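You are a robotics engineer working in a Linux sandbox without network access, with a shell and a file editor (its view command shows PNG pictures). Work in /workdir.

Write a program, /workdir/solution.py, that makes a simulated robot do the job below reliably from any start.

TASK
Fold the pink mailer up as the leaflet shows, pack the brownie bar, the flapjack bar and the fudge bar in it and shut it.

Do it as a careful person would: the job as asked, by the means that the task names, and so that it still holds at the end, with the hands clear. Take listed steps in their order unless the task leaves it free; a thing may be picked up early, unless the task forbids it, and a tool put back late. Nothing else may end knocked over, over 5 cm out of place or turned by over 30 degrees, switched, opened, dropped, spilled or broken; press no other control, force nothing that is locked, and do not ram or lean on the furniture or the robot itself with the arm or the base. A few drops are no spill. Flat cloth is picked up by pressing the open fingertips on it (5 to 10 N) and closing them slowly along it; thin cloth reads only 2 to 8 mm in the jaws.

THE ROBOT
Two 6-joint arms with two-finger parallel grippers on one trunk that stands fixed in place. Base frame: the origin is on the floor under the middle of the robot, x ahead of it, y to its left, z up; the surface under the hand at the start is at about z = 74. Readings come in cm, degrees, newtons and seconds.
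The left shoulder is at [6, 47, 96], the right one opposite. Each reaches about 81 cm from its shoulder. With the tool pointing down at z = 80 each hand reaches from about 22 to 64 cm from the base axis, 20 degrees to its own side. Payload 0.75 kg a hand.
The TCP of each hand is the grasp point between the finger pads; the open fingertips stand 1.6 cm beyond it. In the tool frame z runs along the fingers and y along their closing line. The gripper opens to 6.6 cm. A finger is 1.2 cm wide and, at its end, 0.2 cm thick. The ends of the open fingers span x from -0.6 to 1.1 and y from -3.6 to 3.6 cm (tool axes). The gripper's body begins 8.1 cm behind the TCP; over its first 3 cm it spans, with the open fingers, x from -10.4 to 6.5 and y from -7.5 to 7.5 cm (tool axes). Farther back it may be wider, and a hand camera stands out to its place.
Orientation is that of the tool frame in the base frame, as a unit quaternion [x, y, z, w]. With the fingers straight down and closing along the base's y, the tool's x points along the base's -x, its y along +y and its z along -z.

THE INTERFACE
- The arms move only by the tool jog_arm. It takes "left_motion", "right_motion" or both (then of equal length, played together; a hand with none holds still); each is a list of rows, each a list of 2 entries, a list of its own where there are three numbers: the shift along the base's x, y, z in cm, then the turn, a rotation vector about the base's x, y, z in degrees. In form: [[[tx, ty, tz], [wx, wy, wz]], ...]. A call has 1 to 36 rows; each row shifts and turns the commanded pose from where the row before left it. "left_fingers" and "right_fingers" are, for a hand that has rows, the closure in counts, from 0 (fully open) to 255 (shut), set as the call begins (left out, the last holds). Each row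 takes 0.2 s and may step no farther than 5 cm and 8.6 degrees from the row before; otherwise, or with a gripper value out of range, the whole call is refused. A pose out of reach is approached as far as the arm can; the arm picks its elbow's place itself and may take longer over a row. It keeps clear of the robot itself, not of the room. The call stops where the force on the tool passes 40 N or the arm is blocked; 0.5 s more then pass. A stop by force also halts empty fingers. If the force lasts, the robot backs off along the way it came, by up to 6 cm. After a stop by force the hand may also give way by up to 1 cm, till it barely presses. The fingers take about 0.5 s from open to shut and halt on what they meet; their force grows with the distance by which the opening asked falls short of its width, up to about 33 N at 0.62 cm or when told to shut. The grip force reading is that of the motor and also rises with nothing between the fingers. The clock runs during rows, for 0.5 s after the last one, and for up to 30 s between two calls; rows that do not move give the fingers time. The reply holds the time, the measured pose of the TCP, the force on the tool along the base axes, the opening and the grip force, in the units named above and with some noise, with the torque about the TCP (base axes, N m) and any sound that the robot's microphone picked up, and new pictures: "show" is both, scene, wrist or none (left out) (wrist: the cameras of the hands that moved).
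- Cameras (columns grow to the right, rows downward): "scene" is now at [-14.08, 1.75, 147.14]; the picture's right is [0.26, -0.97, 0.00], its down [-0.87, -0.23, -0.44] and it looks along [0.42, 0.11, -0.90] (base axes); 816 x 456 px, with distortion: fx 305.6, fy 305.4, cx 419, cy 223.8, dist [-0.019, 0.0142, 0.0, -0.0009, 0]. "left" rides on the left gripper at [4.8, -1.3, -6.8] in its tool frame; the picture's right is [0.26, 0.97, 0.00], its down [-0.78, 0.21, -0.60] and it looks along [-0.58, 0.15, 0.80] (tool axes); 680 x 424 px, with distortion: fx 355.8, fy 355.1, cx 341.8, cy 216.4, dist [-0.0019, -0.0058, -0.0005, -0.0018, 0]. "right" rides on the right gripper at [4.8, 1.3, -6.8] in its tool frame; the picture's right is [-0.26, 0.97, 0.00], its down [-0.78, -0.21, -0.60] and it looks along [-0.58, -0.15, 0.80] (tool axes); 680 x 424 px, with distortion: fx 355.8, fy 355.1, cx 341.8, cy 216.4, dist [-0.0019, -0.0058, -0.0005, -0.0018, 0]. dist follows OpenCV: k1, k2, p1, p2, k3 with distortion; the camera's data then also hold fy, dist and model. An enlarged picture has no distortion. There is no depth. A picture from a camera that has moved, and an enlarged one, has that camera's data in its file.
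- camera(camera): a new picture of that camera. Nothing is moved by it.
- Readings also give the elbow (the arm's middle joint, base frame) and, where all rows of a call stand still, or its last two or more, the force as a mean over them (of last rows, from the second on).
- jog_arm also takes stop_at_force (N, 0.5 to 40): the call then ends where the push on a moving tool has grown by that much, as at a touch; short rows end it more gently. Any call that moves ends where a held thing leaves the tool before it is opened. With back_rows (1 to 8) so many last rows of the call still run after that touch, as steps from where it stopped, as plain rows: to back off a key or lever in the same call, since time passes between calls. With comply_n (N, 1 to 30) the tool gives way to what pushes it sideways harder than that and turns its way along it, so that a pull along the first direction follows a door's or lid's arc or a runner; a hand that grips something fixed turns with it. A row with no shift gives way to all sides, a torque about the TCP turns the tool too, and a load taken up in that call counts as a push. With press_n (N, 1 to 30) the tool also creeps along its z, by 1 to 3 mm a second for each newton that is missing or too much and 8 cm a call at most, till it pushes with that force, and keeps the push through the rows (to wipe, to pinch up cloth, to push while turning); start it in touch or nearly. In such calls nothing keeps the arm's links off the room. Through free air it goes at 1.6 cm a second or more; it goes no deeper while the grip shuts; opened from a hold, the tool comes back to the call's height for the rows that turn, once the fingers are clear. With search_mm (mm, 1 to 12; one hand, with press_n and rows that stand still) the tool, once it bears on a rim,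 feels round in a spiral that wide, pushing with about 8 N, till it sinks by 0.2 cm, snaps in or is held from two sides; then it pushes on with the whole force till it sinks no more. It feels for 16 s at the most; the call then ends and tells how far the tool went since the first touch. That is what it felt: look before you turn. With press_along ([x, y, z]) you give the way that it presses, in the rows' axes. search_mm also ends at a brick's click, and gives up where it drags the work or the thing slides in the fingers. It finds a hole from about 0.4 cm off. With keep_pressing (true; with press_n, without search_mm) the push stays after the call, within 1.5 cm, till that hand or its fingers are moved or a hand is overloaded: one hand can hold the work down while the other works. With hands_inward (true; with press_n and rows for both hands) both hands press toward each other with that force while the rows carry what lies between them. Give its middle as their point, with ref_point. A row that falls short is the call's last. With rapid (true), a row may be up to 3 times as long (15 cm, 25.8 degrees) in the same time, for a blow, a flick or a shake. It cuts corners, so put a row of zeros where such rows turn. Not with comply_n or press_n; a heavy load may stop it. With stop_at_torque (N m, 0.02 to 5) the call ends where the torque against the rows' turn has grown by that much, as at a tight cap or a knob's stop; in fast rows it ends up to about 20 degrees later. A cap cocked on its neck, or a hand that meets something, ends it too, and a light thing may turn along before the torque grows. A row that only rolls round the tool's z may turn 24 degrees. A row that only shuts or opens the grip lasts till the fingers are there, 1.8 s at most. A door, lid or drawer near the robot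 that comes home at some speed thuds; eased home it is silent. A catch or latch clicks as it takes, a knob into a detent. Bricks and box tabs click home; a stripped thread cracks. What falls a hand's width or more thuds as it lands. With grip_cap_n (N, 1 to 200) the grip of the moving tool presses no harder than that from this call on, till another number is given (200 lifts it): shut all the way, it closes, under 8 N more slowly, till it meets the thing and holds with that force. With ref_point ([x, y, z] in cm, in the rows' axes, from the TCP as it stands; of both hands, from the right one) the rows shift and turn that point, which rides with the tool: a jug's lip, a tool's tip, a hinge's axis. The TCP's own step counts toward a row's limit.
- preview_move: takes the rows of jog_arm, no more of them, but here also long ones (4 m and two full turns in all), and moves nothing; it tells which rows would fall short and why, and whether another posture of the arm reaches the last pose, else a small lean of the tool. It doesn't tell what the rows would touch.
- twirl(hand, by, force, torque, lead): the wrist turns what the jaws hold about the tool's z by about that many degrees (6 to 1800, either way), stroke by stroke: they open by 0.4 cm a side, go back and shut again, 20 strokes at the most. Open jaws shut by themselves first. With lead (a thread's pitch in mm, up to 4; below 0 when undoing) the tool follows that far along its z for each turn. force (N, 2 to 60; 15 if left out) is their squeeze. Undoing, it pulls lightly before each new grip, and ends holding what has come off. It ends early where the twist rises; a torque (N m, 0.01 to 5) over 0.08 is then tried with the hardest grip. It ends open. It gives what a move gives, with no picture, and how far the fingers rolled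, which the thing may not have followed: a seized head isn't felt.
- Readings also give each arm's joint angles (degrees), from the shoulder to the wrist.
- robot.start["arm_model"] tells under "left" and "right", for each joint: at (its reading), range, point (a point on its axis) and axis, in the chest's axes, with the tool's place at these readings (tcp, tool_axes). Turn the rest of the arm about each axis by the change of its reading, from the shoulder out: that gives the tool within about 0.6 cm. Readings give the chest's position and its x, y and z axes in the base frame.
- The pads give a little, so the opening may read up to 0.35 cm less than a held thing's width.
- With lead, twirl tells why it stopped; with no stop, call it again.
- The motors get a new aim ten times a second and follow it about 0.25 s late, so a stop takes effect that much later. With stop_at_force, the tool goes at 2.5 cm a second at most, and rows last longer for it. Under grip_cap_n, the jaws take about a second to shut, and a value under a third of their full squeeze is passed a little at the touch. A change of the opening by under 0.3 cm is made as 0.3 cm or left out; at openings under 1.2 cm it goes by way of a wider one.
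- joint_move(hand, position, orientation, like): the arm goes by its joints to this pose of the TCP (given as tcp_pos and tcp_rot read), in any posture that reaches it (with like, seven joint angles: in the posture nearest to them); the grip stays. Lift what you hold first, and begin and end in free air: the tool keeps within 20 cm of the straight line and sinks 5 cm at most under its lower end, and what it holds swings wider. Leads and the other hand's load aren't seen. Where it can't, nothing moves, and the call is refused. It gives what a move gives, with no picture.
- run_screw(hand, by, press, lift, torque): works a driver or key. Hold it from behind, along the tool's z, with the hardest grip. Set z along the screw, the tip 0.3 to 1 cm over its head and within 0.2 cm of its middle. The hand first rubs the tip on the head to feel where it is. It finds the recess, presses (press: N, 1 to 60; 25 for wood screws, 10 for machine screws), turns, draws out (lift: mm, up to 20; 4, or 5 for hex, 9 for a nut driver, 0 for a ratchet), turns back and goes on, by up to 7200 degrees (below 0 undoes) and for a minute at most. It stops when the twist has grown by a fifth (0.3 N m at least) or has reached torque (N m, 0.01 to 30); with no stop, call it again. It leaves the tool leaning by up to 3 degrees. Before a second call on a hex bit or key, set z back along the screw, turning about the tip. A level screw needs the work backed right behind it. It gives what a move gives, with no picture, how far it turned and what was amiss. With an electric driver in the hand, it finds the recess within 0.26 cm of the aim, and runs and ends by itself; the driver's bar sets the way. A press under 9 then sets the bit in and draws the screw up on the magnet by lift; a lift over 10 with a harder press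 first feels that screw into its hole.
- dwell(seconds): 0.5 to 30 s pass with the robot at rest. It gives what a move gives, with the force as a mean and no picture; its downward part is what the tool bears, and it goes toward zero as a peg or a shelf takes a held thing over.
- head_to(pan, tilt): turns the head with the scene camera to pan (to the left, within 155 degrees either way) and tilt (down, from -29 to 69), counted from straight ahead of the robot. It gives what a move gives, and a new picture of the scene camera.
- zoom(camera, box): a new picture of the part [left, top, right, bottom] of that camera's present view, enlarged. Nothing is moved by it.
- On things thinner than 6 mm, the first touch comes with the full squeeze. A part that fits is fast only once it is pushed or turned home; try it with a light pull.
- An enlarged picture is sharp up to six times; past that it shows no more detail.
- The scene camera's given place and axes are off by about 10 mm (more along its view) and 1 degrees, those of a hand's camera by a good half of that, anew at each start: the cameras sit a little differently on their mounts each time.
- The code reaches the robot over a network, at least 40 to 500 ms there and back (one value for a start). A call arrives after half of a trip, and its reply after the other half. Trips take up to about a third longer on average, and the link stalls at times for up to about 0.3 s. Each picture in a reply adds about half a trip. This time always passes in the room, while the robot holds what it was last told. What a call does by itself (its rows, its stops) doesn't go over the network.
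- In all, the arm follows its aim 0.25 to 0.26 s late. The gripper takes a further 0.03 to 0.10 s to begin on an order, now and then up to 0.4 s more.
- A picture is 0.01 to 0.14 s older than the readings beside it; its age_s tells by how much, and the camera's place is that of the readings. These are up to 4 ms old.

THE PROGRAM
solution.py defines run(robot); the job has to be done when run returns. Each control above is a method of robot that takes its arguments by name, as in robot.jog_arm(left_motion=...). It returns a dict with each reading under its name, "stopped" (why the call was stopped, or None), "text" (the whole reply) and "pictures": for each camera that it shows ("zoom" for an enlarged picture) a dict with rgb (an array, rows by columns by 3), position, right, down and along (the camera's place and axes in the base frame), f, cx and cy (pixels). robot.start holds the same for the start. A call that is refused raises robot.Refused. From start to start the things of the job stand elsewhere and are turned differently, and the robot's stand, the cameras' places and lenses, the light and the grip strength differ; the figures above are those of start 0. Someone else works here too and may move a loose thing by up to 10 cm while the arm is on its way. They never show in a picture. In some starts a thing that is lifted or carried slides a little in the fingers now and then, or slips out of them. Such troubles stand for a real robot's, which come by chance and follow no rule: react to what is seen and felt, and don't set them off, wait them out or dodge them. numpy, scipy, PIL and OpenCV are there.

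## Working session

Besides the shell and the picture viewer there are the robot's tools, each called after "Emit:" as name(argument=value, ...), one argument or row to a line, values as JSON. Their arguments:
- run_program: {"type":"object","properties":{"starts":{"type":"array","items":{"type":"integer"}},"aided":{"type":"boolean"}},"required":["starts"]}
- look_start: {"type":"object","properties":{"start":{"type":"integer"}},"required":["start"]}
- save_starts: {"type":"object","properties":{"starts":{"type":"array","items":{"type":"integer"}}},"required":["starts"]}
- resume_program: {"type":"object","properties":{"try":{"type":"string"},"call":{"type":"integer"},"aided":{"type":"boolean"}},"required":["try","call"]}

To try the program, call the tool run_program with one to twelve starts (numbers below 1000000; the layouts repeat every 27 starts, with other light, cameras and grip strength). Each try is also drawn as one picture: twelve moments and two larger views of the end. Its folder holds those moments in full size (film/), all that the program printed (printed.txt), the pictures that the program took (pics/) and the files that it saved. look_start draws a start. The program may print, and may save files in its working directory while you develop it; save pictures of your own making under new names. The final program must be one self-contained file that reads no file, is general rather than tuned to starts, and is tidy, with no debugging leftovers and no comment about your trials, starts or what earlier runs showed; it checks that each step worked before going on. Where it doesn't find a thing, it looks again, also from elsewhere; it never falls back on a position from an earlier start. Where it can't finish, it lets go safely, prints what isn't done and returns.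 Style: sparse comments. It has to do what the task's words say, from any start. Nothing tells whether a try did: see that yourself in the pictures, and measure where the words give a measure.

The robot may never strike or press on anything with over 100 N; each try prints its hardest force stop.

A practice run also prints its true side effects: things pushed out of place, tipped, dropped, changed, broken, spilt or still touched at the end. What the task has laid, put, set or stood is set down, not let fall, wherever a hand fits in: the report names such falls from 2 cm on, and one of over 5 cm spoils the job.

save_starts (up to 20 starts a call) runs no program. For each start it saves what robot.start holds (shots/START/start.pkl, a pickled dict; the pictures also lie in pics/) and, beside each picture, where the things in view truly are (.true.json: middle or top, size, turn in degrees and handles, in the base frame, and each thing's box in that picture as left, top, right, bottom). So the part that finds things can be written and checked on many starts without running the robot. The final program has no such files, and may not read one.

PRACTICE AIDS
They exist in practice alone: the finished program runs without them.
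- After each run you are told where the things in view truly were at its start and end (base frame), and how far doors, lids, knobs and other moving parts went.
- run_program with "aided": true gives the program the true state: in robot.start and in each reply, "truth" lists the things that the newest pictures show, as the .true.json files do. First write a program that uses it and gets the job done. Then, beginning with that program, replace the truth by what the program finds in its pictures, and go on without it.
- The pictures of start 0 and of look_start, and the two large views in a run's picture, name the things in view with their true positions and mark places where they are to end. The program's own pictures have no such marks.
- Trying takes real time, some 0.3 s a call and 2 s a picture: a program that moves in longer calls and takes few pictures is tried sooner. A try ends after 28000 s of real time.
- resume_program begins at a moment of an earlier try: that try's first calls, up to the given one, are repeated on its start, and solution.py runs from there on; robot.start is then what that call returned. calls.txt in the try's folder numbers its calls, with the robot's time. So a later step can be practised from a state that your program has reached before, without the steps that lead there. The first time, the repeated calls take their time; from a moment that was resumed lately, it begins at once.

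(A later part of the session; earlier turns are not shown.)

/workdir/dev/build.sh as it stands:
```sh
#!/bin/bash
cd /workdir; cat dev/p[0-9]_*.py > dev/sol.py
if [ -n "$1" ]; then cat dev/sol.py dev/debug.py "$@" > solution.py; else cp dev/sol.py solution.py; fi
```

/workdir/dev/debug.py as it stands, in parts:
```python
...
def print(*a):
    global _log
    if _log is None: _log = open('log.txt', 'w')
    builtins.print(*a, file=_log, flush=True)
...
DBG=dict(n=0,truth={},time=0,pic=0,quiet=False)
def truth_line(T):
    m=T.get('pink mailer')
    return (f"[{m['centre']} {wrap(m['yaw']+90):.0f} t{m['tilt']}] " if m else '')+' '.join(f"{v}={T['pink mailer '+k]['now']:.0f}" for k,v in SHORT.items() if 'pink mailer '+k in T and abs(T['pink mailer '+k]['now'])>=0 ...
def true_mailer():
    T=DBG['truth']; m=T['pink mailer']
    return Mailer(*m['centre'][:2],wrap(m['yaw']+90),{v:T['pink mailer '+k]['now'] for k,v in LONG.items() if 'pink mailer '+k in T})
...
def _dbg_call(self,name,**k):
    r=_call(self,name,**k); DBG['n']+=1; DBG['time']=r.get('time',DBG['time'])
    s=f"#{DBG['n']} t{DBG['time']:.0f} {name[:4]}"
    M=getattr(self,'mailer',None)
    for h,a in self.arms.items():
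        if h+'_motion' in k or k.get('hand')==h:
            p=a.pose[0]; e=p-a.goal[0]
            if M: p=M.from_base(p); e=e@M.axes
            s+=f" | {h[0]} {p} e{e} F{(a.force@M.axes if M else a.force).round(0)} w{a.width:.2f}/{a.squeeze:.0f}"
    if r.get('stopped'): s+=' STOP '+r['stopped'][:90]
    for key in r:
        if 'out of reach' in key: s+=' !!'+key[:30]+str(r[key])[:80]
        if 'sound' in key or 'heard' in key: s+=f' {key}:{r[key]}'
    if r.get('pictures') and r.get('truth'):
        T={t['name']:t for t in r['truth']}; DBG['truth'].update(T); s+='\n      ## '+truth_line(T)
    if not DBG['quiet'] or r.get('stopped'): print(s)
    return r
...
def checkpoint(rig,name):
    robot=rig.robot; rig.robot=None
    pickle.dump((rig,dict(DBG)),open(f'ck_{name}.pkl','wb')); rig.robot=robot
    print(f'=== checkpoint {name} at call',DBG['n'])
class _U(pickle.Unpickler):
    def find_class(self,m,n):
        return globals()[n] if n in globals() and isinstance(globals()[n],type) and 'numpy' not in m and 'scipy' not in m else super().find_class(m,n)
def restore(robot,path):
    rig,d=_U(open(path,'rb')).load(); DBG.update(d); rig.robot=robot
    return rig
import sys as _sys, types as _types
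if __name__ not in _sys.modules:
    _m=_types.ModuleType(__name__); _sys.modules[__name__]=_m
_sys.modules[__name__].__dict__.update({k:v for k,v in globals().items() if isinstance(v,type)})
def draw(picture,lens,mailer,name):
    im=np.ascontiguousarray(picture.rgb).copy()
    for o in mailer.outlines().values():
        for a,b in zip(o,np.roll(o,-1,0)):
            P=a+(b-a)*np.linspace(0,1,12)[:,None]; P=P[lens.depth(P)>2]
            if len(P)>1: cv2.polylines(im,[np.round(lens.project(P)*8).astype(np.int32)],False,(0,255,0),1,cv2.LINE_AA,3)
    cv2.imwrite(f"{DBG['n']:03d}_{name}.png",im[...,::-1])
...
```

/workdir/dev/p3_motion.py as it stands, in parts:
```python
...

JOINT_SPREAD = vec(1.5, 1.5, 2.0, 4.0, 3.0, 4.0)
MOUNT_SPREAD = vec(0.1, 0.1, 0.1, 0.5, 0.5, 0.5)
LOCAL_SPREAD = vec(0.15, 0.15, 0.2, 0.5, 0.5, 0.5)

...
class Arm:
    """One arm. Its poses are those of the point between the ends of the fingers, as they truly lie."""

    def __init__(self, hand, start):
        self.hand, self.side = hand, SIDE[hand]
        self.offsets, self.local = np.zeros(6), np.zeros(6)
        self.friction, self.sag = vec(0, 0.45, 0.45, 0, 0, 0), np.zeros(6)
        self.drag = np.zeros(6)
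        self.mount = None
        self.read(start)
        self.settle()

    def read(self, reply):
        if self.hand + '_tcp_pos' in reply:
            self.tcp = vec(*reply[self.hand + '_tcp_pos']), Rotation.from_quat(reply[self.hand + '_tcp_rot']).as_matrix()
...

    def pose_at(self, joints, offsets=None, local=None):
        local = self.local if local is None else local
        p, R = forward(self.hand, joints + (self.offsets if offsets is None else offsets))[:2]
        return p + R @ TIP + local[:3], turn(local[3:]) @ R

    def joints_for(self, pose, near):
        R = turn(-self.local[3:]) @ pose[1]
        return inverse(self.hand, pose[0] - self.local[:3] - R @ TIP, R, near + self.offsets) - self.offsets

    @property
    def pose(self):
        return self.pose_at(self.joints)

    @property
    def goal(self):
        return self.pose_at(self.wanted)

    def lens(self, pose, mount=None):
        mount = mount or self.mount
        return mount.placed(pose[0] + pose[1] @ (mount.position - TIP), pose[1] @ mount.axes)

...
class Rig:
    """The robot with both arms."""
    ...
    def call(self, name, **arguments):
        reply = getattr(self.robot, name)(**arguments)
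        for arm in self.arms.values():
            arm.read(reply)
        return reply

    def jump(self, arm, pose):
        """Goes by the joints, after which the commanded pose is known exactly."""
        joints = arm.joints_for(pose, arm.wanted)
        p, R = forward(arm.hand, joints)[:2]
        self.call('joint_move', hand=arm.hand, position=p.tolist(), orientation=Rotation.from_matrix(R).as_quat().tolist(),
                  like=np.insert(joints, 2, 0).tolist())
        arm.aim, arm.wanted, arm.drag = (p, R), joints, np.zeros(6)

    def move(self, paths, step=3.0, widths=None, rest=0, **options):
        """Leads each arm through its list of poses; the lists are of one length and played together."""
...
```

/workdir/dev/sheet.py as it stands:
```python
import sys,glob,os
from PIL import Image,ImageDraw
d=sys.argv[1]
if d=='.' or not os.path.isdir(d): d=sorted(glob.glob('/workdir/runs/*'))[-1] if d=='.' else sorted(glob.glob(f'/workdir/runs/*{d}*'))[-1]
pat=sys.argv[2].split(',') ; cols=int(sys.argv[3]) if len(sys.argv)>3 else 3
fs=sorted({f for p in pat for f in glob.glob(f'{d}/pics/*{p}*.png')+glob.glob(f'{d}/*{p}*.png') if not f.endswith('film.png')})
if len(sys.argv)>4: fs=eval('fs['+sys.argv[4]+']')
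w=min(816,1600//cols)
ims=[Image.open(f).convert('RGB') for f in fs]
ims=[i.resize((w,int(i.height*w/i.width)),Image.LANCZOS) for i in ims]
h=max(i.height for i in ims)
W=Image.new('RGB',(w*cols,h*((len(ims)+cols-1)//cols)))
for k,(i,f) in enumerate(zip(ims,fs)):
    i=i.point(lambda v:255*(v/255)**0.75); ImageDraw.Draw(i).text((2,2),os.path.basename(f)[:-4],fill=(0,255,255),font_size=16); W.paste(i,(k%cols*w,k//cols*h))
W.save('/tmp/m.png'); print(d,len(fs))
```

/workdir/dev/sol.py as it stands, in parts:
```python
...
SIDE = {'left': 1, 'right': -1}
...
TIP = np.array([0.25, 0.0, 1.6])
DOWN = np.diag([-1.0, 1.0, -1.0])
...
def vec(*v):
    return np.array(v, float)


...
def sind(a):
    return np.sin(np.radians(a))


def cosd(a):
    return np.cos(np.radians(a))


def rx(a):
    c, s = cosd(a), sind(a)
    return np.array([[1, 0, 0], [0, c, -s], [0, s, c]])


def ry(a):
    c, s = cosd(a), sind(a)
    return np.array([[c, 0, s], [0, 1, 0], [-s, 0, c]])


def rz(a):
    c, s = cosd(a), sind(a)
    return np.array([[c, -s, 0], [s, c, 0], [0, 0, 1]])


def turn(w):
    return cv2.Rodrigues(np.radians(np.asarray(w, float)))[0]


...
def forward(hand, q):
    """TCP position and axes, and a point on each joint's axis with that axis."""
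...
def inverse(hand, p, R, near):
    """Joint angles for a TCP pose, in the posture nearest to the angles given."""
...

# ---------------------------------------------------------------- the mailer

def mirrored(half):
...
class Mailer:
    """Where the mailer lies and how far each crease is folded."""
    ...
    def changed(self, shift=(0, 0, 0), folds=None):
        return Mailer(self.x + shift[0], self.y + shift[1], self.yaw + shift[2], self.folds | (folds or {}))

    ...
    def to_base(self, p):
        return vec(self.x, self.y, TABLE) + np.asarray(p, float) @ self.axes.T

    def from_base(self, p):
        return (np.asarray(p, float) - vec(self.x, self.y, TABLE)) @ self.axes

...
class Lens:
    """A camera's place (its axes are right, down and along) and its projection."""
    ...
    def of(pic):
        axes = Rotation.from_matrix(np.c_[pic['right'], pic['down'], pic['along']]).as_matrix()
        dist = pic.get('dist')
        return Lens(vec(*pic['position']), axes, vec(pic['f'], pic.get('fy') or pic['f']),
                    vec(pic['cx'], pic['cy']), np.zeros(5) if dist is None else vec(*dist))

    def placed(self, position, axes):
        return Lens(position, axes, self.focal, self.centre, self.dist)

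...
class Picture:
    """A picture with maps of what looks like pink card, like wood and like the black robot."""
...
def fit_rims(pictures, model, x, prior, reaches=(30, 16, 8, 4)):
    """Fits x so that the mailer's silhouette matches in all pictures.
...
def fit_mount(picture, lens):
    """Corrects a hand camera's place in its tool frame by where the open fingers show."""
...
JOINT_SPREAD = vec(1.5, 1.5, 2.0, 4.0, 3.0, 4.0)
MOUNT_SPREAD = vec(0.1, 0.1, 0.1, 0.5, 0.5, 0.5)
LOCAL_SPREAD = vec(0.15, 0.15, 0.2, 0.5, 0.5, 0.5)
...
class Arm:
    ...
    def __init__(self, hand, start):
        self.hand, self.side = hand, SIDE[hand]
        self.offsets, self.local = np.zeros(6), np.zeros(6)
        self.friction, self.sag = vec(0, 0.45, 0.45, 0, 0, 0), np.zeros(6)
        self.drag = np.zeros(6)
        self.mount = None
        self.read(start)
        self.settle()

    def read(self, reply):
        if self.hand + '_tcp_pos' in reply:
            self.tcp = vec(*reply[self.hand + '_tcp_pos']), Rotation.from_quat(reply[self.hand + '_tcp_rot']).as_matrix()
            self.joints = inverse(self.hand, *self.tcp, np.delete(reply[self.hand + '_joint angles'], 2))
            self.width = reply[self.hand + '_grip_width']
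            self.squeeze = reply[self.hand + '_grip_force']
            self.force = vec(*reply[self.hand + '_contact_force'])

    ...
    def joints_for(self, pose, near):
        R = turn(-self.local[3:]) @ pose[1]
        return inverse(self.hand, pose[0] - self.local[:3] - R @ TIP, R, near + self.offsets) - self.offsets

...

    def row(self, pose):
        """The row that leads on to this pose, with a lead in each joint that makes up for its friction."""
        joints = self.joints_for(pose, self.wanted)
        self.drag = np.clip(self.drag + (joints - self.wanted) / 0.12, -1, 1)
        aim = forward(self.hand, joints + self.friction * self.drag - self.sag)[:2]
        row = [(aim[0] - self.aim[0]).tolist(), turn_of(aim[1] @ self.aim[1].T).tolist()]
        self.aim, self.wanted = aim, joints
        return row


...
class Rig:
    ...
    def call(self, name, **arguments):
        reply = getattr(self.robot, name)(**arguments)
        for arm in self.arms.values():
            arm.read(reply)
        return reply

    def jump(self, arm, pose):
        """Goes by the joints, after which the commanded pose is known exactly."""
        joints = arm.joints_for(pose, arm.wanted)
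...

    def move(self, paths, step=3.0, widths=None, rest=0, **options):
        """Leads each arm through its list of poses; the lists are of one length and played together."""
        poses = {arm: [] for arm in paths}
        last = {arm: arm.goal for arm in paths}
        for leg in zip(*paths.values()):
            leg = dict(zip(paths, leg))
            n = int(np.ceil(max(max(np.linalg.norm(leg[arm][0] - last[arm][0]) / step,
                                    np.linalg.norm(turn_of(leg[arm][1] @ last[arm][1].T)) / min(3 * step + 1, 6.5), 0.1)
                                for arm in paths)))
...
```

Emit:
run_program(
  starts=[7],
  aided=true,
)

```text
start 7: the program crashed; ended at 23 s after 9 calls; force stops 0; side effects: none; picture: runs/012_start7/film.png
truly, at the start (base frame, cm): pink mailer middle [33.8, 2.4, 74.1], turned -94.0 degrees; brownie bar middle [50.7, 26.0, 74.9], turned 96.0 degrees; pink mailer inside top [34.2, 2.3, 74.2], turned -94.0 degrees; flapjack bar middle [54.9, -37.2, 74.8], turned 18.0 degrees; fudge bar middle [46.4, -27.8, 74.8], turned 9.0 degrees; pink mailer right inner wall middle [32.4, -17.2, 74.1], turned to 0.0 degrees (shut 90.0, open 0.0); pink mailer right wall top middle [32.7, -13.8, 74.1], turned to 0.0 degrees (shut 90.0, open 0.0); pink mailer right outer wall middle [32.9, -10.4, 74.1], turned to 0.0 degrees (shut 90.0, open 0.0); pink mailer left outer wall middle [34.7, 15.1, 74.1], turned to 0.0 degrees (shut 90.0, open 0.0); pink mailer right back ear middle [42.1, -10.3, 74.1], turned to 0.0 degrees (shut 90.0, open 0.0); pink mailer left wall top middle [34.9, 18.6, 74.1], turned to 0.0 degrees (shut 90.0, open 0.0); pink mailer left front ear middle [25.5, 15.0, 74.1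], turned to -0.0 degrees (shut 90.0, open 0.0); pink mailer left back ear middle [43.8, 13.8, 74.1], turned to 0.0 degrees (shut 90.0, open 0.0); pink mailer front wall middle [24.6, 3.0, 74.1], turned to 0.0 degrees (shut 90.0, open 0.0); pink mailer left inner wall middle [35.2, 21.9, 74.1], turned to 0.0 degrees (shut 90.0, open 0.0); pink mailer back wall middle [43.1, 1.7, 74.1], turned to -0.0 degrees (shut 90.0, open 0.0)
truly, at the end (base frame, cm): pink mailer middle [33.8, 2.4, 74.1], turned -94.0 degrees; brownie bar middle [50.7, 26.0, 74.9], turned 96.0 degrees; pink mailer inside top [34.2, 2.3, 74.2], turned -94.0 degrees; flapjack bar middle [54.9, -37.2, 74.8], turned 18.0 degrees; pink mailer right outer wall middle [32.9, -10.4, 74.1], turned to 0.0 degrees (shut 90.0, open 0.0); pink mailer left outer wall middle [34.7, 15.1, 74.1], turned to 0.0 degrees (shut 90.0, open 0.0); pink mailer right wall top middle [32.7, -13.8, 74.1], turned to 0.0 degrees (shut 90.0, open 0.0); pink mailer left wall top middle [34.9, 18.6, 74.1], turned to 0.0 degrees (shut 90.0, open 0.0); pink mailer right front ear middle [23.8, -9.0, 74.1], turned to -0.0 degrees (shut 90.0, open 0.0); pink mailer left front ear middle [25.5, 15.0, 74.1], turned to -0.0 degrees (shut 90.0, open 0.0); pink mailer right inner wall middle [32.4, -17.2, 74.1], turned to 0.0 degrees (shut 90.0, open 0.0); pink mailer left inner wall middle [35.2, 21.9, 74.1], turned to 0.0 degrees (shut 90.0, open 0.0); pink mailer right back ear middle [42.1, -10.3, 74.1], turned to 0.0 degrees (shut 90.0, open 0.0); pink mailer left back ear middle [43.8, 13.8, 74.1], turned to 0.0 degrees (shut 90.0, open 0.0); pink mailer front wall middle [24.6, 3.0, 74.1], turned to 0.0 degrees (shut 90.0, open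 0.0); pink mailer back wall middle [43.1, 1.7, 74.1], turned to -0.0 degrees (shut 90.0, open 0.0)
truly, parts that move: pink mailer right inner wall turns from 90 (shut) to 0 (open) degrees: 0 at the start, 0 to 0 on the way, 0 at the end; pink mailer right wall top turns from 90 (shut) to 0 (open) degrees: 0 at the start, 0 to 0 on the way, 0 at the end; pink mailer right outer wall turns from 90 (shut) to 0 (open) degrees: 0 at the start, 0 to 0 on the way, 0 at the end; pink mailer left outer wall turns from 90 (shut) to 0 (open) degrees: 0 at the start, 0 to 0 on the way, 0 at the end; pink mailer right back ear turns from 90 (shut) to 0 (open) degrees: 0 at the start, 0 to 0 on the way, 0 at the end; pink mailer left wall top turns from 90 (shut) to 0 (open) degrees: 0 at the start, 0 to 0 on the way, 0 at the end; pink mailer left front ear turns from 90 (shut) to 0 (open) degrees: -0 at the start, -0 to -0 on the way, -0 at the end; pink mailer left back ear turns from 90 (shut) to 0 (open) degrees: 0 at the start, 0 to 0 on the way, 0 at the end
Traceback (most recent call last):
  File "solution.py", line 590, in run
    checkpoint(g,'a')
    ~~~~~~~~~~^^^^^^^
  File "solution.py", line 548, in checkpoint
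    pickle.dump((rig,dict(DBG)),open(f'ck_{name}.pkl','wb')); rig.robot=robot
    ~~~~~~~~~~~^^^^^^^^^^^^^^^^^^^^^^^^^^^^^^^^^^^^^^^^^^^^^
_pickle.PicklingError: Can't pickle <class '<run_path>.Rig'>: import of module '<run_path>' failed
```

```bash
cd /workdir; python3 - <<'E'
s=open('dev/debug.py').read()
a=s.index("class _U("); b=s.index("def draw(")
s=s[:a]+'''def restore(robot,path):
    rig,d=pickle.load(open(path,'rb')); DBG.update(d); rig.robot=robot
    return rig
import sys as _sys, types as _types
_m=_sys.modules['sol_dbg']=_types.ModuleType('sol_dbg')
for _k,_v in list(globals().items()):
    if isinstance(_v,type) and _v.__module__==__name__: _v.__module__='sol_dbg'; setattr(_m,_k,_v)
'''+s[b:]
open('dev/debug.py','w').write(s)
E
cat runs/012_start7/log.txt; python3 dev/sheet.py . left,right 4 2:
```

```text
#1 t2 join | l [-7.27 17.06 20.21] e[-6.13  8.32 -5.23] F[ 6. -7.  0.] w6.60/0
[ 0.36  1.34 -0.03  0.08  0.23  0.11]
#2 t3 join | r [ -4.16 -22.9   20.16] e[-7.89  0.1  -3.34] F[7. 7. 0.] w6.60/0
[-0.26  1.4  -0.01  0.06  0.15 -0.51]
#3 t4 head
      ## [[33.8, 2.4, 74.1] -4 t0] 
#4 t6 jog_ | l [-6.43 14.23 17.24] e[-0.43  0.23 -0.76] F[-0. -1.  4.] w6.60/0 | r [ -5.96 -14.34  17.3 ] e[ 0.04 -0.34 -0.7 ] F[-2. -5. -0.] w6.60/0
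      ## [[33.8, 2.4, 74.1] -4 t0] 
left [ 49.   4. 111.   7.  58.  21.] [-1.  1.  1.  1. -1. -1.] [ 0.3   0.64  0.65 -0.19  0.05  0.18]
right [ 57.  10. 103.   6.  60.  29.] [ 1.  1. -1.  1. -1. -1.] [-0.19  0.81  0.19 -0.24  0.29  0.22]
#5 t9 jog_ | l [-8.59 12.33  9.31] e[-0.59  0.33 -0.69] F[ 0. -1.  4.] w6.60/0 | r [ -8.48 -12.42   9.24] e[-0.48 -0.42 -0.76] F[-0.  3.  4.] w6.60/0
      ## [[33.8, 2.4, 74.1] -4 t0] 
left [ 46.  13. 120.  29.  43.  24.] [-1.  1.  1.  1. -1. -1.] [ 0.39  0.57  0.64 -0.45  0.01  0.64]
right [ 54.  18. 112.  27.  43.  34.] [-1.  1.  1.  1. -1. -1.] [ 0.38  0.68  0.48 -0.45  0.17  0.44]
#6 t11 jog_ | l [-0.53 17.07  7.36] e[-0.53  0.07 -0.64] F[-8.  5.  1.] w6.60/0 | r [ -0.42 -17.19   7.33] e[-0.42 -0.19 -0.67] F[-5. -7.  2.] w6.60/0
      ## [[33.8, 2.4, 74.1] -4 t0] 
left [ 42.  20. 110.   5.  48.  68.] [-1.  1. -1. -1.  1.  1.] [ 0.42  0.68  0.41 -0.1  -0.02 -0.23]
right [ 49.  23. 106.   4.  49.  75.] [-1.  1. -1. -1.  1.  1.] [ 0.26  0.76  0.27  0.09  0.05 -0.5 ]
#7 t15 jog_ | l [ 1.34 14.16  8.1 ] e[-0.66  0.16 -0.9 ] F[-3.  0.  4.] w6.60/0 | r [  1.49 -14.22   8.14] e[-0.51 -0.22 -0.86] F[-0.  2.  4.] w6.60/0
      ## [[33.8, 2.4, 74.1] -4 t0] 
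left [ 33.  18. 122.  58.  30. -44.] [-1.    1.    0.44  1.    1.   -1.  ] [ 0.47  0.68  0.71 -0.37 -0.48  0.53]
right [ 41.  19. 119.  58.  26. -37.] [-1.  1.  1.  1.  1. -1.] [ 0.34  0.78  0.54  0.18 -0.28  0.14]
#8 t17 jog_ | l [-3.19 20.37  8.28] e[-0.19  0.37 -0.72] F[ 6. -3. -4.] w6.60/0 | r [ -3.13 -20.44   8.28] e[-0.13 -0.44 -0.72] F[ 1.  1. -5.] w6.60/0
      ## [[33.8, 2.4, 74.1] -4 t0] 
left [ 36.  14. 118.  15.  48. -44.] [ 1.   -1.    0.26 -1.    1.   -1.  ] [-0.35  1.08  0.12 -0.02  0.12  0.13]
right [ 46.  16. 115.  15.  47. -34.] [ 1. -1. -1. -1.  1. -1.] [-0.35  0.96  0.24  0.11  0.13  0.21]
#9 t22 jog_ | l [-4.34 12.64  7.12] e[-0.34  0.64 -0.88] F[ 7. -4. -4.] w6.60/0 | r [ -4.11 -12.61   7.1 ] e[-0.11 -0.61 -0.9 ] F[-0. -2.  4.] w6.60/0
      ## [[33.8, 2.4, 74.1] -4 t0] 
left [ 43.  16. 123.  37.  31.  72.] [ 1. -1.  1.  1. -1.  1.] [-0.33  0.85  0.51 -0.59  0.2   0.08]
right [ 50.  20. 116.  33.  30.  83.] [ 1.  1.  1. -1. -1.  1.] [-0.5   0.93  0.41  0.36  0.33 -1.08]
/workdir/runs/012_start7 12
```

View /tmp/m.png

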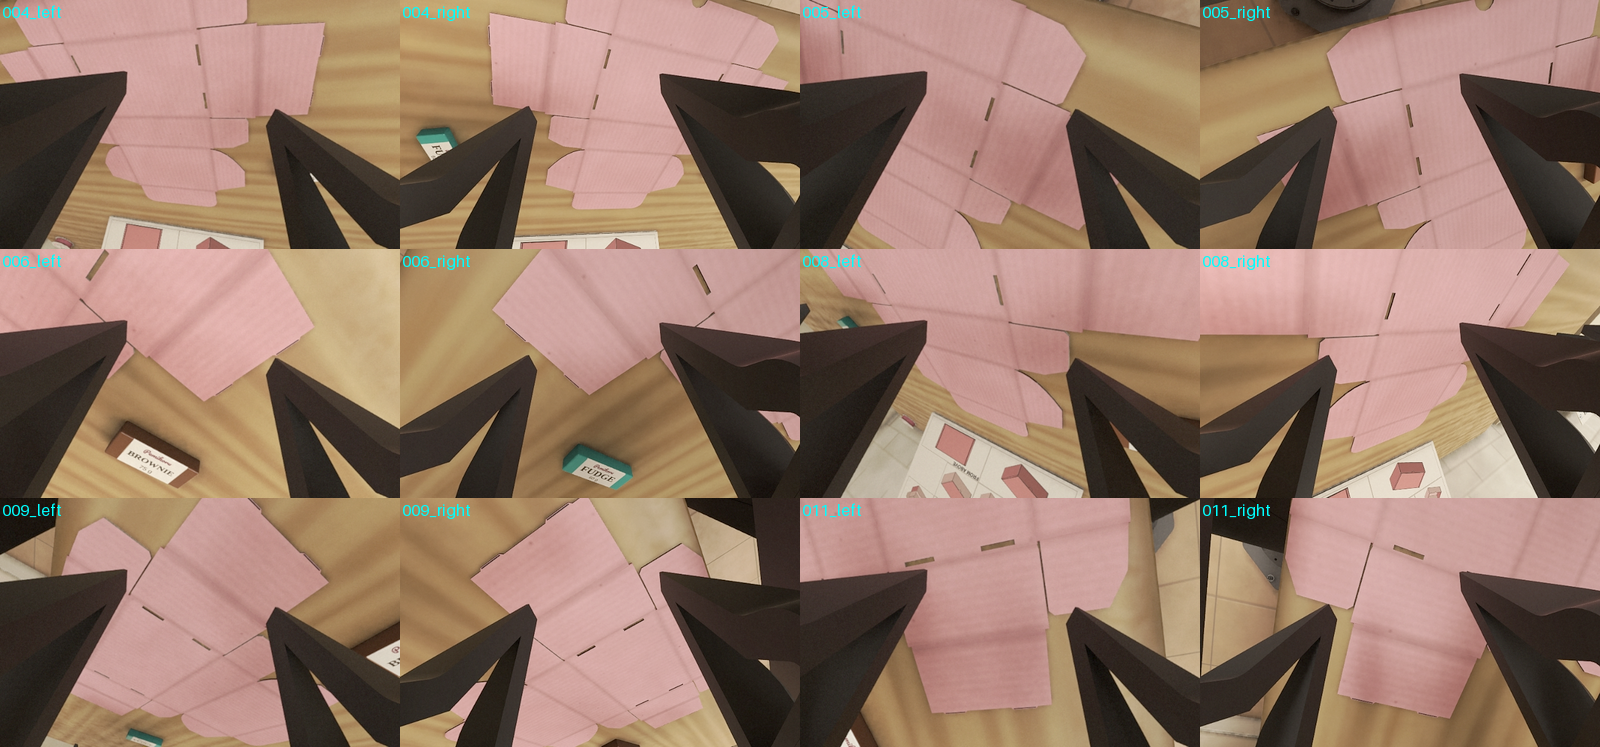

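```bash
cd /workdir; python3 - <<'E'
s=open('dev/p3_motion.py').read()
s=s.replace('''        self.friction, self.sag = vec(0, 0.45, 0.45, 0, 0, 0), np.zeros(6)
        self.drag = np.zeros(6)
''','''        self.lag = np.c_[np.zeros(6), vec(0, 0.15, 0.15, 0, 0, 0), vec(0.35, 0.55, 0.35, 0.15, 0.15, 0.2)]
        self.lag_spread = np.array([np.diag([0.2, 0.04, 0.15]) ** 2] * 6)
        self.travel = 0.0
''')
s=s.replace('''    def row(self, pose):
        """The row that leads on to this pose, with a lead in each joint that makes up for its friction."""
        joints = self.joints_for(pose, self.wanted)
        self.drag = np.clip(self.drag + (joints - self.wanted) / 0.12, -1, 1)
        aim = forward(self.hand, joints + self.friction * self.drag - self.sag)[:2]
''','''    def lag_causes(self, joints):
        """What a joint trails its command by: something of its own, the weight on it and friction."""
        return np.c_[np.ones(6), weight_torque(self.hand, joints), -self.drag]

    def learn_lag(self):
        """Improves the estimate of the lag from where a move through free air has ended."""
        causes = self.lag_causes(self.wanted)
        miss = self.joints - inverse(self.hand, *self.aim, self.wanted) - (causes * self.lag).sum(1)
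        self.lag_spread[:, 0, 0] += min(0.0006 * self.travel, 0.02)
        self.travel = 0.0
        for j, cause in enumerate(causes):
            noise = (0.08 if j < 3 else 0.15) + 0.5 * (abs(self.drag[j]) < 1)
            gain = self.lag_spread[j] @ cause / (cause @ self.lag_spread[j] @ cause + noise ** 2)
            self.lag[j] += gain * np.clip(miss[j], -1, 1)
            self.lag_spread[j] -= np.outer(gain, cause @ self.lag_spread[j])

    def row(self, pose):
        """The row that leads on to this pose, with a lead in each joint that makes up for its lag."""
        joints = self.joints_for(pose, self.wanted)
        self.drag = np.clip(self.drag + (joints - self.wanted) / 0.12, -1, 1)
        self.travel += np.abs(joints - self.wanted).max()
        aim = forward(self.hand, joints - (self.lag_causes(joints) * self.lag).sum(1))[:2]
''')
s=s.replace("widths=None, rest=0, **options):","widths=None, rest=0, free=False, **options):")
s=s.replace('''                break
        return reply''','''                return reply
        for arm in paths if free else ():
            arm.learn_lag()
        return reply''')
open('dev/p3_motion.py','w').write(s)
s=open('dev/p1_geom.py').read()
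s=s.replace('''# ---------------------------------------------------------------- the mailer
''','''def weight_torque(hand, q):
    """Roughly what the arm's own weight puts on each joint, in N m."""
    p, R, points, axes = forward(hand, q)
    parts = ((1, 0.8, (points[0] + points[2]) / 2), (2, 0.85, 0.35 * points[2] + 0.65 * points[4]), (5, 0.6, p - 10 * R[:, 2]))
    return sum((np.arange(6) <= last) * (np.cross(at - points, vec(0, 0, -0.0981 * mass)) * axes).sum(1)
               for last, mass, at in parts)


# ---------------------------------------------------------------- the mailer
''')
open('dev/p1_geom.py','w').write(s)
E
dev/build.sh; cat > /tmp/c.py <<'E'
import sys,pickle,time; sys.path.insert(0,'dev')
from sol import *
np.set_printoptions(precision=2,suppress=True,linewidth=200)
views,mounts=pickle.load(open('runs/012_start7/views.pkl','rb'))
M=Mailer(33.8,2.4,-4)
for h in SIDE:
    mount=Lens(**mounts[h]); V=[(q,Picture(p)) for hh,q,p in views if hh==h]
    def lens(x,q,e=np.zeros(6)):
        p,R=forward(h,q+x[:6])[:2]; p=p+R@TIP+e[:3]; R=turn(e[3:])@R
        Q=turn(x[9:12])
        return mount.placed(p+R@(Q@(mount.position-TIP)+x[6:9]),R@Q@mount.axes)
    t=time.time()
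    x,n=fit_rims([P for q,P in V],lambda x:[(lens(x,q),M) for q,P in V],np.zeros(12),lambda x:x/np.r_[JOINT_SPREAD,MOUNT_SPREAD],(50,35,24,16,8))
    print(h,x,n,time.time()-t)
    for q,P in V:
        e,n=fit_rims([P],lambda e:[(lens(x,q,e),M)],np.zeros(6),lambda e:e/LOCAL_SPREAD,(8,4,3))
        print('  ',e,n)
E
python3 /tmp/c.py
```

```text
left [-0.19 -1.03  1.45  2.31 -2.75 -3.68  0.09 -0.    0.3  -0.09 -0.34  0.06] [146, 51, 28, 112, 118, 44] 0.9881348609924316
   [-0.05 -0.03  0.02  0.09 -0.07  0.06] [147]
   [ 0.03  0.01 -0.09 -0.23 -0.21 -0.13] [56]
   [-0.03  0.08 -0.09  0.14  0.22 -0.09] [34]
   [-0.17  0.11  0.12  0.08 -0.12 -0.06] [115]
   [-0.04 -0.09  0.05  0.26 -0.12  0.11] [121]
   [ 0.06  0.04 -0.04 -0.11  0.23  0.08] [46]
right [-0.14  0.09  0.08  0.93 -0.55 -0.98  0.03  0.02  0.1   0.12 -0.29 -0.02] [161, 58, 39, 115, 107, 43] 0.7905497550964355
   [-0.01 -0.09 -0.11  0.16 -0.07 -0.01] [162]
   [ 0.08 -0.08 -0.02  0.34 -0.01  0.09] [63]
   [-0.11 -0.01 -0.06  0.12 -0.28 -0.04] [45]
   [-0.11 -0.06  0.02 -0.   -0.19 -0.04] [117]
   [-0.01  0.04 -0.03 -0.06 -0.12  0.05] [108]
   [ 0.01 -0.06 -0.02  0.18 -0.12 -0.2 ] [46]
```

```bash
cd /workdir; python3 - <<'E'
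s=open('dev/p3_motion.py').read()
s=s.replace('''JOINT_SPREAD = vec(1.5, 1.5, 2.0, 4.0, 3.0, 4.0)
MOUNT_SPREAD = vec(0.1, 0.1, 0.1, 0.5, 0.5, 0.5)
''','''ARM_SPREAD = vec(1.5, 1.5, 2.0, 4.0, 3.0, 4.0, 0.3, 0.3, 0.3, 0.4, 0.4, 0.4)
''')
s=s.replace("self.offsets, self.local = np.zeros(6), np.zeros(6)","self.errors, self.local = np.zeros(12), np.zeros(6)")
s=s.replace('''    """One arm. Its poses are those of the point between the ends of the fingers, as they truly lie."""
''','''    """One arm. Its poses are those of the point between the ends of the fingers, as they truly lie.

    errors holds the joints' offsets, a shift of the shoulder and a turn of the camera on its mount;
    local is what the last picture showed to be left over.
    """
''')
a=s.index("    def pose_at("); b=s.index("    @property\n    def pose")
s=s[:a]+'''    def pose_at(self, joints, errors=None, local=None):
        errors = self.errors if errors is None else errors
        local = self.local if local is None else local
        p, R = forward(self.hand, joints + errors[:6])[:2]
        return p + R @ TIP + errors[6:9] + local[:3], turn(local[3:]) @ R

    def joints_for(self, pose, near):
        R = turn(-self.local[3:]) @ pose[1]
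        p = pose[0] - self.local[:3] - self.errors[6:9] - R @ TIP
        return inverse(self.hand, p, R, near + self.errors[:6]) - self.errors[:6]

    def lens_at(self, joints, errors=None, local=None):
        p, R = self.pose_at(joints, errors, local)
        R = R @ turn((self.errors if errors is None else errors)[9:])
        return self.mount.placed(p + R @ (self.mount.position - TIP), R @ self.mount.axes)

'''+s[b:]
a=s.index("    def lens(self, pose"); b=s.index("    def lag_causes")
s=s[:a]+s[b:]
open('dev/p3_motion.py','w').write(s)
E
cat > dev/p4_survey.py <<'E'


# ---------------------------------------------------------------- finding things

VIEWS = ((-6, 14, 18, 10, 0, 25), (-8, 12, 10, 20, 8, 0), (0, 17, 8, 5, 0, -30), (2, 14, 9, 35, -5, 30), (-3, 20, 9, 10, 5, 70))


class Bench(Rig):
    """The robot and what it knows of the table."""

    mailer = None

    def find_mounts(self, pictures):
        for arm in self.arms.values():
            picture, (p, R) = Picture(pictures[arm.hand]), arm.tcp
            arm.mount = fit_mount(picture, picture.lens.placed((picture.lens.position - p) @ R, R.T @ picture.lens.axes))[0]

    def calibrate(self):
        """Finds the arms' errors and the blank's exact place from the hands' pictures of it."""
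        arms, views = list(self.arms.values()), []
        for X, Y, Z, lean, pitch, roll in VIEWS:
            reply = self.move({arm: [(self.mailer.to_base((X, arm.side * Y, Z)),
                                      rx(-arm.side * lean) @ ry(pitch) @ rz(-arm.side * roll) @ DOWN)] for arm in arms},
                              rest=1, free=True, show='wrist')
            views += [(k, arm.joints, Picture(reply['pictures'][arm.hand])) for k, arm in enumerate(arms)]

        def model(x):
            mailer = self.mailer.changed(x[24:])
            return [(arms[k].lens_at(joints, x[12 * k:12 * k + 12]), mailer) for k, joints, _ in views]

        x, counts = fit_rims([view[2] for view in views], model, np.zeros(27),
                             lambda x: x / np.r_[ARM_SPREAD, ARM_SPREAD, 2, 2, 3], (50, 35, 24, 16, 8))
        self.mailer = self.mailer.changed(x[24:])
        for k, arm in enumerate(arms):
            arm.errors = x[12 * k:12 * k + 12]
        print(x, counts)

    def look(self, reply, moved=0.1, folds=()):
        """Corrects the mailer's place, the folds named and the arms' local errors by the hands' pictures."""
        arms = [arm for arm in self.arms.values() if arm.hand in reply['pictures']]
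        pictures = [Picture(reply['pictures'][arm.hand]) for arm in arms]
        n = 6 * len(arms)

        def mailer(x):
            return self.mailer.changed(x[n:n + 3], {name: self.mailer.folds[name] + a for name, a in zip(folds, x[n + 3:])})

        def model(x):
            return [(arm.lens_at(arm.joints, local=x[6 * k:6 * k + 6]), mailer(x)) for k, arm in enumerate(arms)]

        spread = np.r_[np.tile(LOCAL_SPREAD, len(arms)), moved, moved, 3 * moved, [15] * len(folds)]
        reaches = (40, 24, 12, 6, 3) if moved > 0.5 or folds else (16, 8, 4, 3)
        x, counts = fit_rims(pictures, model, np.zeros(len(spread)), lambda x: x / spread, reaches)
        self.mailer = mailer(x)
        for k, arm in enumerate(arms):
            arm.local = x[6 * k:6 * k + 6]
        print('   look', x, counts)
        for arm, picture in zip(arms, pictures):
            draw(picture, arm.lens_at(arm.joints), self.mailer, 'fit_' + arm.hand)
        return counts
E
cat > /tmp/e.py <<'E'
def run(robot):
    g=Bench(robot); L,R=g.arms['left'],g.arms['right']
    DBG['truth'].update({t['name']:t for t in robot.start['truth']})
    M=g.mailer=true_mailer()
    g.find_mounts(robot.start['pictures'])
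    for a in (L,R): g.jump(a,(vec(28,a.side*20,95),DOWN))
    DBG['scene']=Lens.of(g.call('head_to',pan=0,tilt=48)['pictures']['scene'])
    g.calibrate(); M=g.mailer; B=M.axes
    print(L.lag,R.lag)
    P=lambda *p: g.mailer.to_base(p)
    H=B@rx(-30)@DOWN
    T=B@rx(-8)@DOWN
    r=g.move({L:[(P(0,5,8),H),(P(0,5,3),H)],R:[(P(0,-24.2,8),T),(P(0,-24.2,3),T)]},rest=1,free=True,show='wrist')
    g.look(r)
    g.move({L:[(P(0,5,1),H)],R:[(P(0,-24.2,1),T)]},rest=1,free=True,widths={L:0,R:0},step=1)
    checkpoint(g,'a')
    for z in (0.5,0.3,0.1,-0.1,-0.3,-0.5):
        g.move({L:[(P(0,5,z+0.15),H)],R:[(P(0,-24.2,z),T)]},step=.3)
    g.move({L:[(P(0,5,-.8),H)],R:[(P(0,-24.2,-.2),T)]},step=.3)
    for y in (-23.6,-23.0,-22.7,-22.4,-22.1):
        g.move({R:[(P(0,y,-.2),T)]},step=.3,show='wrist' if y>-22.8 else None)
    for a in (0,3,6,10,15,22,30):
        g.move({R:[(P(0,-16.47-5.6*cosd(a),6.13*sind(a)),T)]},step=.3,show='wrist')
E
dev/build.sh /tmp/e.py
```

```text
(no output)
```

Emit:
run_program(
  starts=[7],
  aided=true,
)

```text
start 7: the program ran to its end; ended at 45 s after 29 calls; force stops 0; side effects: bake box is still touched; picture: runs/013_start7/film.png
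truly, at the start (base frame, cm): pink mailer middle [33.8, 2.4, 74.1], turned -94.0 degrees; brownie bar middle [50.7, 26.0, 74.9], turned 96.0 degrees; pink mailer inside top [34.2, 2.3, 74.2], turned -94.0 degrees; flapjack bar middle [54.9, -37.2, 74.8], turned 18.0 degrees; fudge bar middle [46.4, -27.8, 74.8], turned 9.0 degrees; pink mailer right inner wall middle [32.4, -17.2, 74.1], turned to 0.0 degrees (shut 90.0, open 0.0); pink mailer right wall top middle [32.7, -13.8, 74.1], turned to 0.0 degrees (shut 90.0, open 0.0); pink mailer right outer wall middle [32.9, -10.4, 74.1], turned to 0.0 degrees (shut 90.0, open 0.0); pink mailer left outer wall middle [34.7, 15.1, 74.1], turned to 0.0 degrees (shut 90.0, open 0.0); pink mailer right back ear middle [42.1, -10.3, 74.1], turned to 0.0 degrees (shut 90.0, open 0.0); pink mailer left wall top middle [34.9, 18.6, 74.1], turned to 0.0 degrees (shut 90.0, open 0.0); pink mailer left front ear middle [25.5, 15.0, 74.1], turned to -0.0 degrees (shut 90.0, open 0.0); pink mailer left back ear middle [43.8, 13.8, 74.1], turned to 0.0 degrees (shut 90.0, open 0.0); pink mailer front wall middle [24.6, 3.0, 74.1], turned to 0.0 degrees (shut 90.0, open 0.0); pink mailer left inner wall middle [35.2, 21.9, 74.1], turned to 0.0 degrees (shut 90.0, open 0.0); pink mailer back wall middle [43.1, 1.7, 74.1], turned to -0.0 degrees (shut 90.0, open 0.0)
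truly, at the end (base frame, cm): pink mailer middle [34.1, 2.0, 74.1], turned -94.0 degrees; pink mailer inside top [34.5, 1.9, 74.2], turned -94.0 degrees; flapjack bar middle [54.9, -37.2, 74.8], turned 18.0 degrees; fudge bar middle [46.4, -27.8, 74.8], turned 9.0 degrees; pink mailer right inner wall middle [32.8, -17.6, 74.1], turned to -0.1 degrees (shut 90.0, open 0.0); pink mailer right wall top middle [33.0, -14.2, 74.1], turned to -0.1 degrees (shut 90.0, open 0.0); pink mailer left outer wall middle [35.0, 14.7, 74.1], turned to 0.0 degrees (shut 90.0, open 0.0); pink mailer right outer wall middle [33.3, -10.8, 74.1], turned to 0.1 degrees (shut 90.0, open 0.0); pink mailer left wall top middle [35.2, 18.1, 74.1], turned to -0.0 degrees (shut 90.0, open 0.0); pink mailer back wall middle [43.4, 1.3, 74.1], turned to 0.0 degrees (shut 90.0, open 0.0); pink mailer left back ear middle [44.1, 13.4, 74.1], turned to 0.0 degrees (shut 90.0, open 0.0); pink mailer front wall middle [24.9, 2.6, 74.1], turned to 0.0 degrees (shut 90.0, open 0.0); pink mailer left front ear middle [25.8, 14.6, 74.1], turned to 0.0 degrees (shut 90.0, open 0.0); pink mailer right front ear middle [24.2, -9.5, 74.1], turned to 0.0 degrees (shut 90.0, open 0.0); pink mailer right back ear middle [42.4, -10.7, 74.1], turned to 0.0 degrees (shut 90.0, open 0.0); pink mailer left inner wall middle [35.4, 21.5, 74.1], turned to -0.0 degrees (shut 90.0, open 0.0)
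truly, parts that move: pink mailer right inner wall turns from 90 (shut) to 0 (open) degrees: 0 at the start, -0.1 to 0.4 on the way, -0.1 at the end; pink mailer right wall top turns from 90 (shut) to 0 (open) degrees: 0 at the start, -0.1 to 0.3 on the way, -0.1 at the end; pink mailer right outer wall turns from 90 (shut) to 0 (open) degrees: 0 at the start, 0 to 0.1 on the way, 0.1 at the end; pink mailer left outer wall turns from 90 (shut) to 0 (open) degrees: 0 at the start, 0 to 0 on the way, 0 at the end; pink mailer right back ear turns from 90 (shut) to 0 (open) degrees: 0 at the start, 0 to 0 on the way, 0 at the end; pink mailer left wall top turns from 90 (shut) to 0 (open) degrees: 0 at the start, 0 to 0 on the way, -0 at the end; pink mailer left front ear turns from 90 (shut) to 0 (open) degrees: -0 at the start, -0 to -0 on the way, 0 at the end; pink mailer left back ear turns from 90 (shut) to 0 (open) degrees: 0 at the start, 0 to 0 on the way, 0 at the end
```

```bash
cd /workdir; cat $(ls -d runs/* | tail -1)/log.txt
```

```text
#1 t2 join | l [-7.18 17.1  20.21] e[-6.04  8.36 -5.23] F[ 6. -7.  0.] w6.60/0
#2 t3 join | r [ -4.07 -22.91  20.19] e[-7.8   0.09 -3.31] F[ 7.  7. -0.] w6.60/0
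#3 t4 head
      ## [[33.8, 2.4, 74.1] -4 t0] 
#4 t6 jog_ | l [-5.99 13.98 17.88] e[ 0.01 -0.02 -0.12] F[-2. -1.  1.] w6.60/0 | r [ -6.07 -14.03  18.01] e[-0.07 -0.03  0.01] F[-4. -6.  1.] w6.60/0
      ## [[33.8, 2.4, 74.1] -4 t0] 
#5 t9 jog_ | l [-7.93 12.04 10.06] e[0.07 0.04 0.06] F[ 1. -1.  3.] w6.60/0 | r [ -7.92 -12.03   9.98] e[ 0.08 -0.03 -0.02] F[1. 1. 4.] w6.60/0
      ## [[33.8, 2.4, 74.1] -4 t0] 
#6 t11 jog_ | l [-0.09 17.06  7.95] e[-0.09  0.06 -0.05] F[-6.  4.  2.] w6.60/0 | r [ -0.01 -17.02   8.08] e[-0.01 -0.02  0.08] F[-6. -7.  1.] w6.60/0
      ## [[33.8, 2.4, 74.1] -4 t0] 
#7 t14 jog_ | l [ 2.04 13.89  9.12] e[ 0.04 -0.11  0.12] F[-0. -1.  4.] w6.60/0 | r [  1.88 -14.12   8.71] e[-0.12 -0.12 -0.29] F[-0.  1.  3.] w6.60/0
      ## [[33.8, 2.4, 74.1] -4 t0] 
#8 t17 jog_ | l [-2.93 20.01  9.01] e[0.07 0.01 0.01] F[ 5. -2. -5.] w6.60/0 | r [ -2.9  -20.     9.15] e[0.1  0.   0.15] F[ 1. -1. -7.] w6.60/0
      ## [[33.8, 2.4, 74.1] -4 t0] 
[-0.43 -0.76  0.82  2.04 -2.58 -4.02 -0.01 -0.16 -0.39 -0.06 -0.1   0.   -0.7  -0.65  0.5   0.8  -0.61 -1.19  0.01  0.17 -0.46  0.03  0.06  0.01  0.41 -0.18 -0.29] [149, 159, 78, 69, 35, 45, 113, 118, 123, 129]
[[ 0.06  0.    0.39]
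 [ 0.07  0.16  0.57]
 [ 0.1   0.15  0.37]
 [-0.    0.    0.18]
 [-0.12  0.    0.11]
 [ 0.02 -0.    0.31]] [[-0.05  0.    0.3 ]
 [ 0.11  0.14  0.52]
 [-0.02  0.15  0.43]
 [-0.    0.    0.15]
 [ 0.27  0.    0.14]
 [-0.08 -0.    0.36]]
#9 t23 jog_ | l [0.02 5.   3.  ] e[ 0.02 -0.    0.  ] F[ 0. -0.  4.] w6.60/0 | r [  0.07 -24.06   2.93] e[ 0.07  0.14 -0.07] F[0. 2. 4.] w6.60/0
      ## [[33.8, 2.4, 74.1] -4 t0] 
   look [-0.08  0.04 -0.02  0.19 -0.01 -0.   -0.01 -0.03 -0.   -0.01  0.01  0.09  0.04 -0.01 -0.05] [27, 12]
#10 t25 jog_ | l [-0.04  4.85  1.15] e[-0.04 -0.15  0.15] F[-7.  4.  4.] w0.00/22 | r [  0.05 -24.22   0.94] e[ 0.05 -0.02 -0.06] F[1. 2. 4.] w0.00/22
=== checkpoint a at call 10
#11 t26 jog_ | l [-0.03  4.76  0.84] e[-0.03 -0.24  0.19] F[-4.  2.  4.] w0.00/22 | r [ -0.03 -24.33   0.45] e[-0.03 -0.13 -0.05] F[-1. -1.  3.] w0.00/22
#12 t27 jog_ | l [-0.02  4.75  0.76] e[-0.02 -0.25  0.31] F[-4.  2.  4.] w0.00/21 | r [ -0.02 -24.45   0.35] e[-0.02 -0.25  0.05] F[-2. -1.  5.] w0.00/22
#13 t28 jog_ | l [-0.06  4.84  0.4 ] e[-0.06 -0.16  0.15] F[-4.  2.  5.] w0.00/22 | r [ -0.05 -24.46   0.09] e[-0.05 -0.26 -0.01] F[-2. -2.  4.] w0.00/22
#14 t29 jog_ | l [-0.12  4.86  0.12] e[-0.12 -0.14  0.07] F[-6.  4.  6.] w0.00/22 | r [ -0.06 -24.46  -0.14] e[-0.06 -0.26 -0.04] F[-2. -2.  4.] w0.00/22
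#15 t30 jog_ | l [-0.07  4.82  0.1 ] e[-0.07 -0.18  0.25] F[-7.  6.  7.] w0.00/22 | r [  0.01 -24.44  -0.24] e[ 0.01 -0.24  0.06] F[-1. -2.  7.] w0.00/22
#16 t30 jog_ | l [0.02 4.74 0.1 ] e[ 0.02 -0.26  0.45] F[-9.  6.  8.] w0.00/21 | r [  0.01 -24.44  -0.25] e[ 0.01 -0.24  0.25] F[-3. -2. 10.] w0.00/22
#17 t31 jog_ | l [0.17 4.54 0.1 ] e[ 0.17 -0.46  0.9 ] F[-8.  7. 14.] w0.00/22 | r [  0.01 -24.45  -0.25] e[ 0.01 -0.25 -0.05] F[ 2.  2. -3.] w0.00/22
#18 t32 jog_ | r [  0.03 -23.49  -0.13] e[0.03 0.11 0.07] F[-4. -7.  4.] w0.00/22
#19 t34 jog_ | r [  0.11 -23.08  -0.1 ] e[ 0.11 -0.08  0.1 ] F[-4. -9.  3.] w0.00/21
#20 t35 jog_ | r [  0.12 -23.07  -0.15] e[ 0.12 -0.37  0.05] F[ -5. -11.   5.] w0.00/22
      ## [[34.1, 2.0, 74.1] -4 t0] 
#21 t36 jog_ | r [  0.13 -23.07  -0.15] e[ 0.13 -0.67  0.05] F[ -5. -12.   5.] w0.00/22
      ## [[34.1, 2.0, 74.1] -4 t0] 
#22 t36 jog_ | r [  0.14 -23.05  -0.16] e[ 0.14 -0.95  0.04] F[ -6. -16.   7.] w0.00/22
      ## [[34.1, 2.0, 74.1] -4 t0] 
#23 t37 jog_ | r [  0.16 -23.05  -0.11] e[ 0.16 -0.98 -0.11] F[ -3. -11.  -2.] w0.00/22
      ## [[34.1, 2.0, 74.1] -4 t0] 
#24 t38 jog_ | r [  0.19 -23.04  -0.07] e[ 0.19 -0.97 -0.39] F[ 2. -7. -6.] w0.00/22
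      ## [[34.1, 2.0, 74.1] -4 t0] 
#25 t40 jog_ | r [ -0.04 -22.02   0.47] e[-0.04  0.02 -0.17] F[-0. -1. -6.] w0.00/22
      ## [[34.1, 2.0, 74.1] -4 t0] 
#26 t41 jog_ | r [ -0.05 -21.99   0.95] e[-0.05 -0.   -0.11] F[ 1. -0. -6.] w0.00/22
      ## [[34.1, 2.0, 74.1] -4 t0] 
#27 t42 jog_ | r [ -0.02 -21.89   1.5 ] e[-0.02 -0.01 -0.08] F[ 1. -0. -6.] w0.00/22
      ## [[34.1, 2.0, 74.1] -4 t0] 
#28 t43 jog_ | r [  0.02 -21.63   2.18] e[ 0.02  0.04 -0.11] F[-1. -1. -6.] w0.00/22
      ## [[34.1, 2.0, 74.1] -4 t0] 
#29 t44 jog_ | r [ -0.06 -21.36   3.  ] e[-0.06 -0.04 -0.06] F[ 2. -0. -6.] w0.00/22
      ## [[34.1, 2.0, 74.1] -4 t0] 
```

```bash
cd /workdir
python3 - <<'E'
s=open('dev/debug.py').read()
s=s.replace("    if r.get('stopped'): s+=","""    for h,a in self.arms.items():
        if h+'_motion' in k and not r.get('stopped'):
            with open('rec.pkl','ab') as f: pickle.dump((h,a.joints,inverse(h,*a.aim,a.wanted),a.drag,a.force,r[h+'_torque']),f)
    if r.get('stopped'): s+=""")
s=s.replace("""f"{v}={T['pink mailer '+k]['now']:.0f}" for""","""f"{v}={T['pink mailer '+k]['now']:.{int(abs(T['pink mailer '+k]['now'])<10)}f}" for""").replace(">=0.5)",">=0.3)")
open('dev/debug.py','w').write(s)
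E
cat > /tmp/e.py <<'E'
def run(robot):
    g=restore(robot,'../013_start7/ck_a.pkl'); L,R=g.arms['left'],g.arms['right']
    B=g.mailer.axes
    P=lambda *p: g.mailer.to_base(p)
    H=B@rx(-30)@DOWN
    g.move({L:[(P(0,5,0.1),H),(P(-.2,5.45,-.7),H)]},step=.3)
    for lean,w,pre,X in ((-8,0,.4,0),(-15,0,.4,0),(6,5,.4,0),(0,0,.4,0)):
        print('LEAN',lean,w,pre)
        T=B@rx(lean)@DOWN
        off=T@vec(0,w/2,0) if w else vec(0,0,0)
        if off@B[:,1]<0: off=-off
        Q=lambda *p:(P(*p)+off,T)
        g.move({R:[Q(X,-23.6,2)]},widths={R:w},rest=1,free=True)
        g.move({R:[Q(X,-23.6,.5),Q(X,-23.6,-.7)]},step=.4)
        z0=g.mailer.from_base(R.pose[0]-off)[2]; print('z0',z0)
        g.move({R:[Q(X,-23.6,z0-.3),Q(X,-22.2,z0-.3)]},step=.3,show='wrist')
        y0=g.mailer.from_base(R.pose[0]-off)[1]; print('y0',y0)
        g.move({R:[Q(X,y0+pre,z0-.2)]},step=.3)
        for a in (3,8,15):
            g.move({R:[Q(X,y0+pre+6.13*(1-cosd(a)),z0+6.13*sind(a))]},step=.15,show='wrist')
        g.move({R:[Q(X,-24,3)]},show='wrist')
E
dev/build.sh /tmp/e.py
```

```text
(no output)
```

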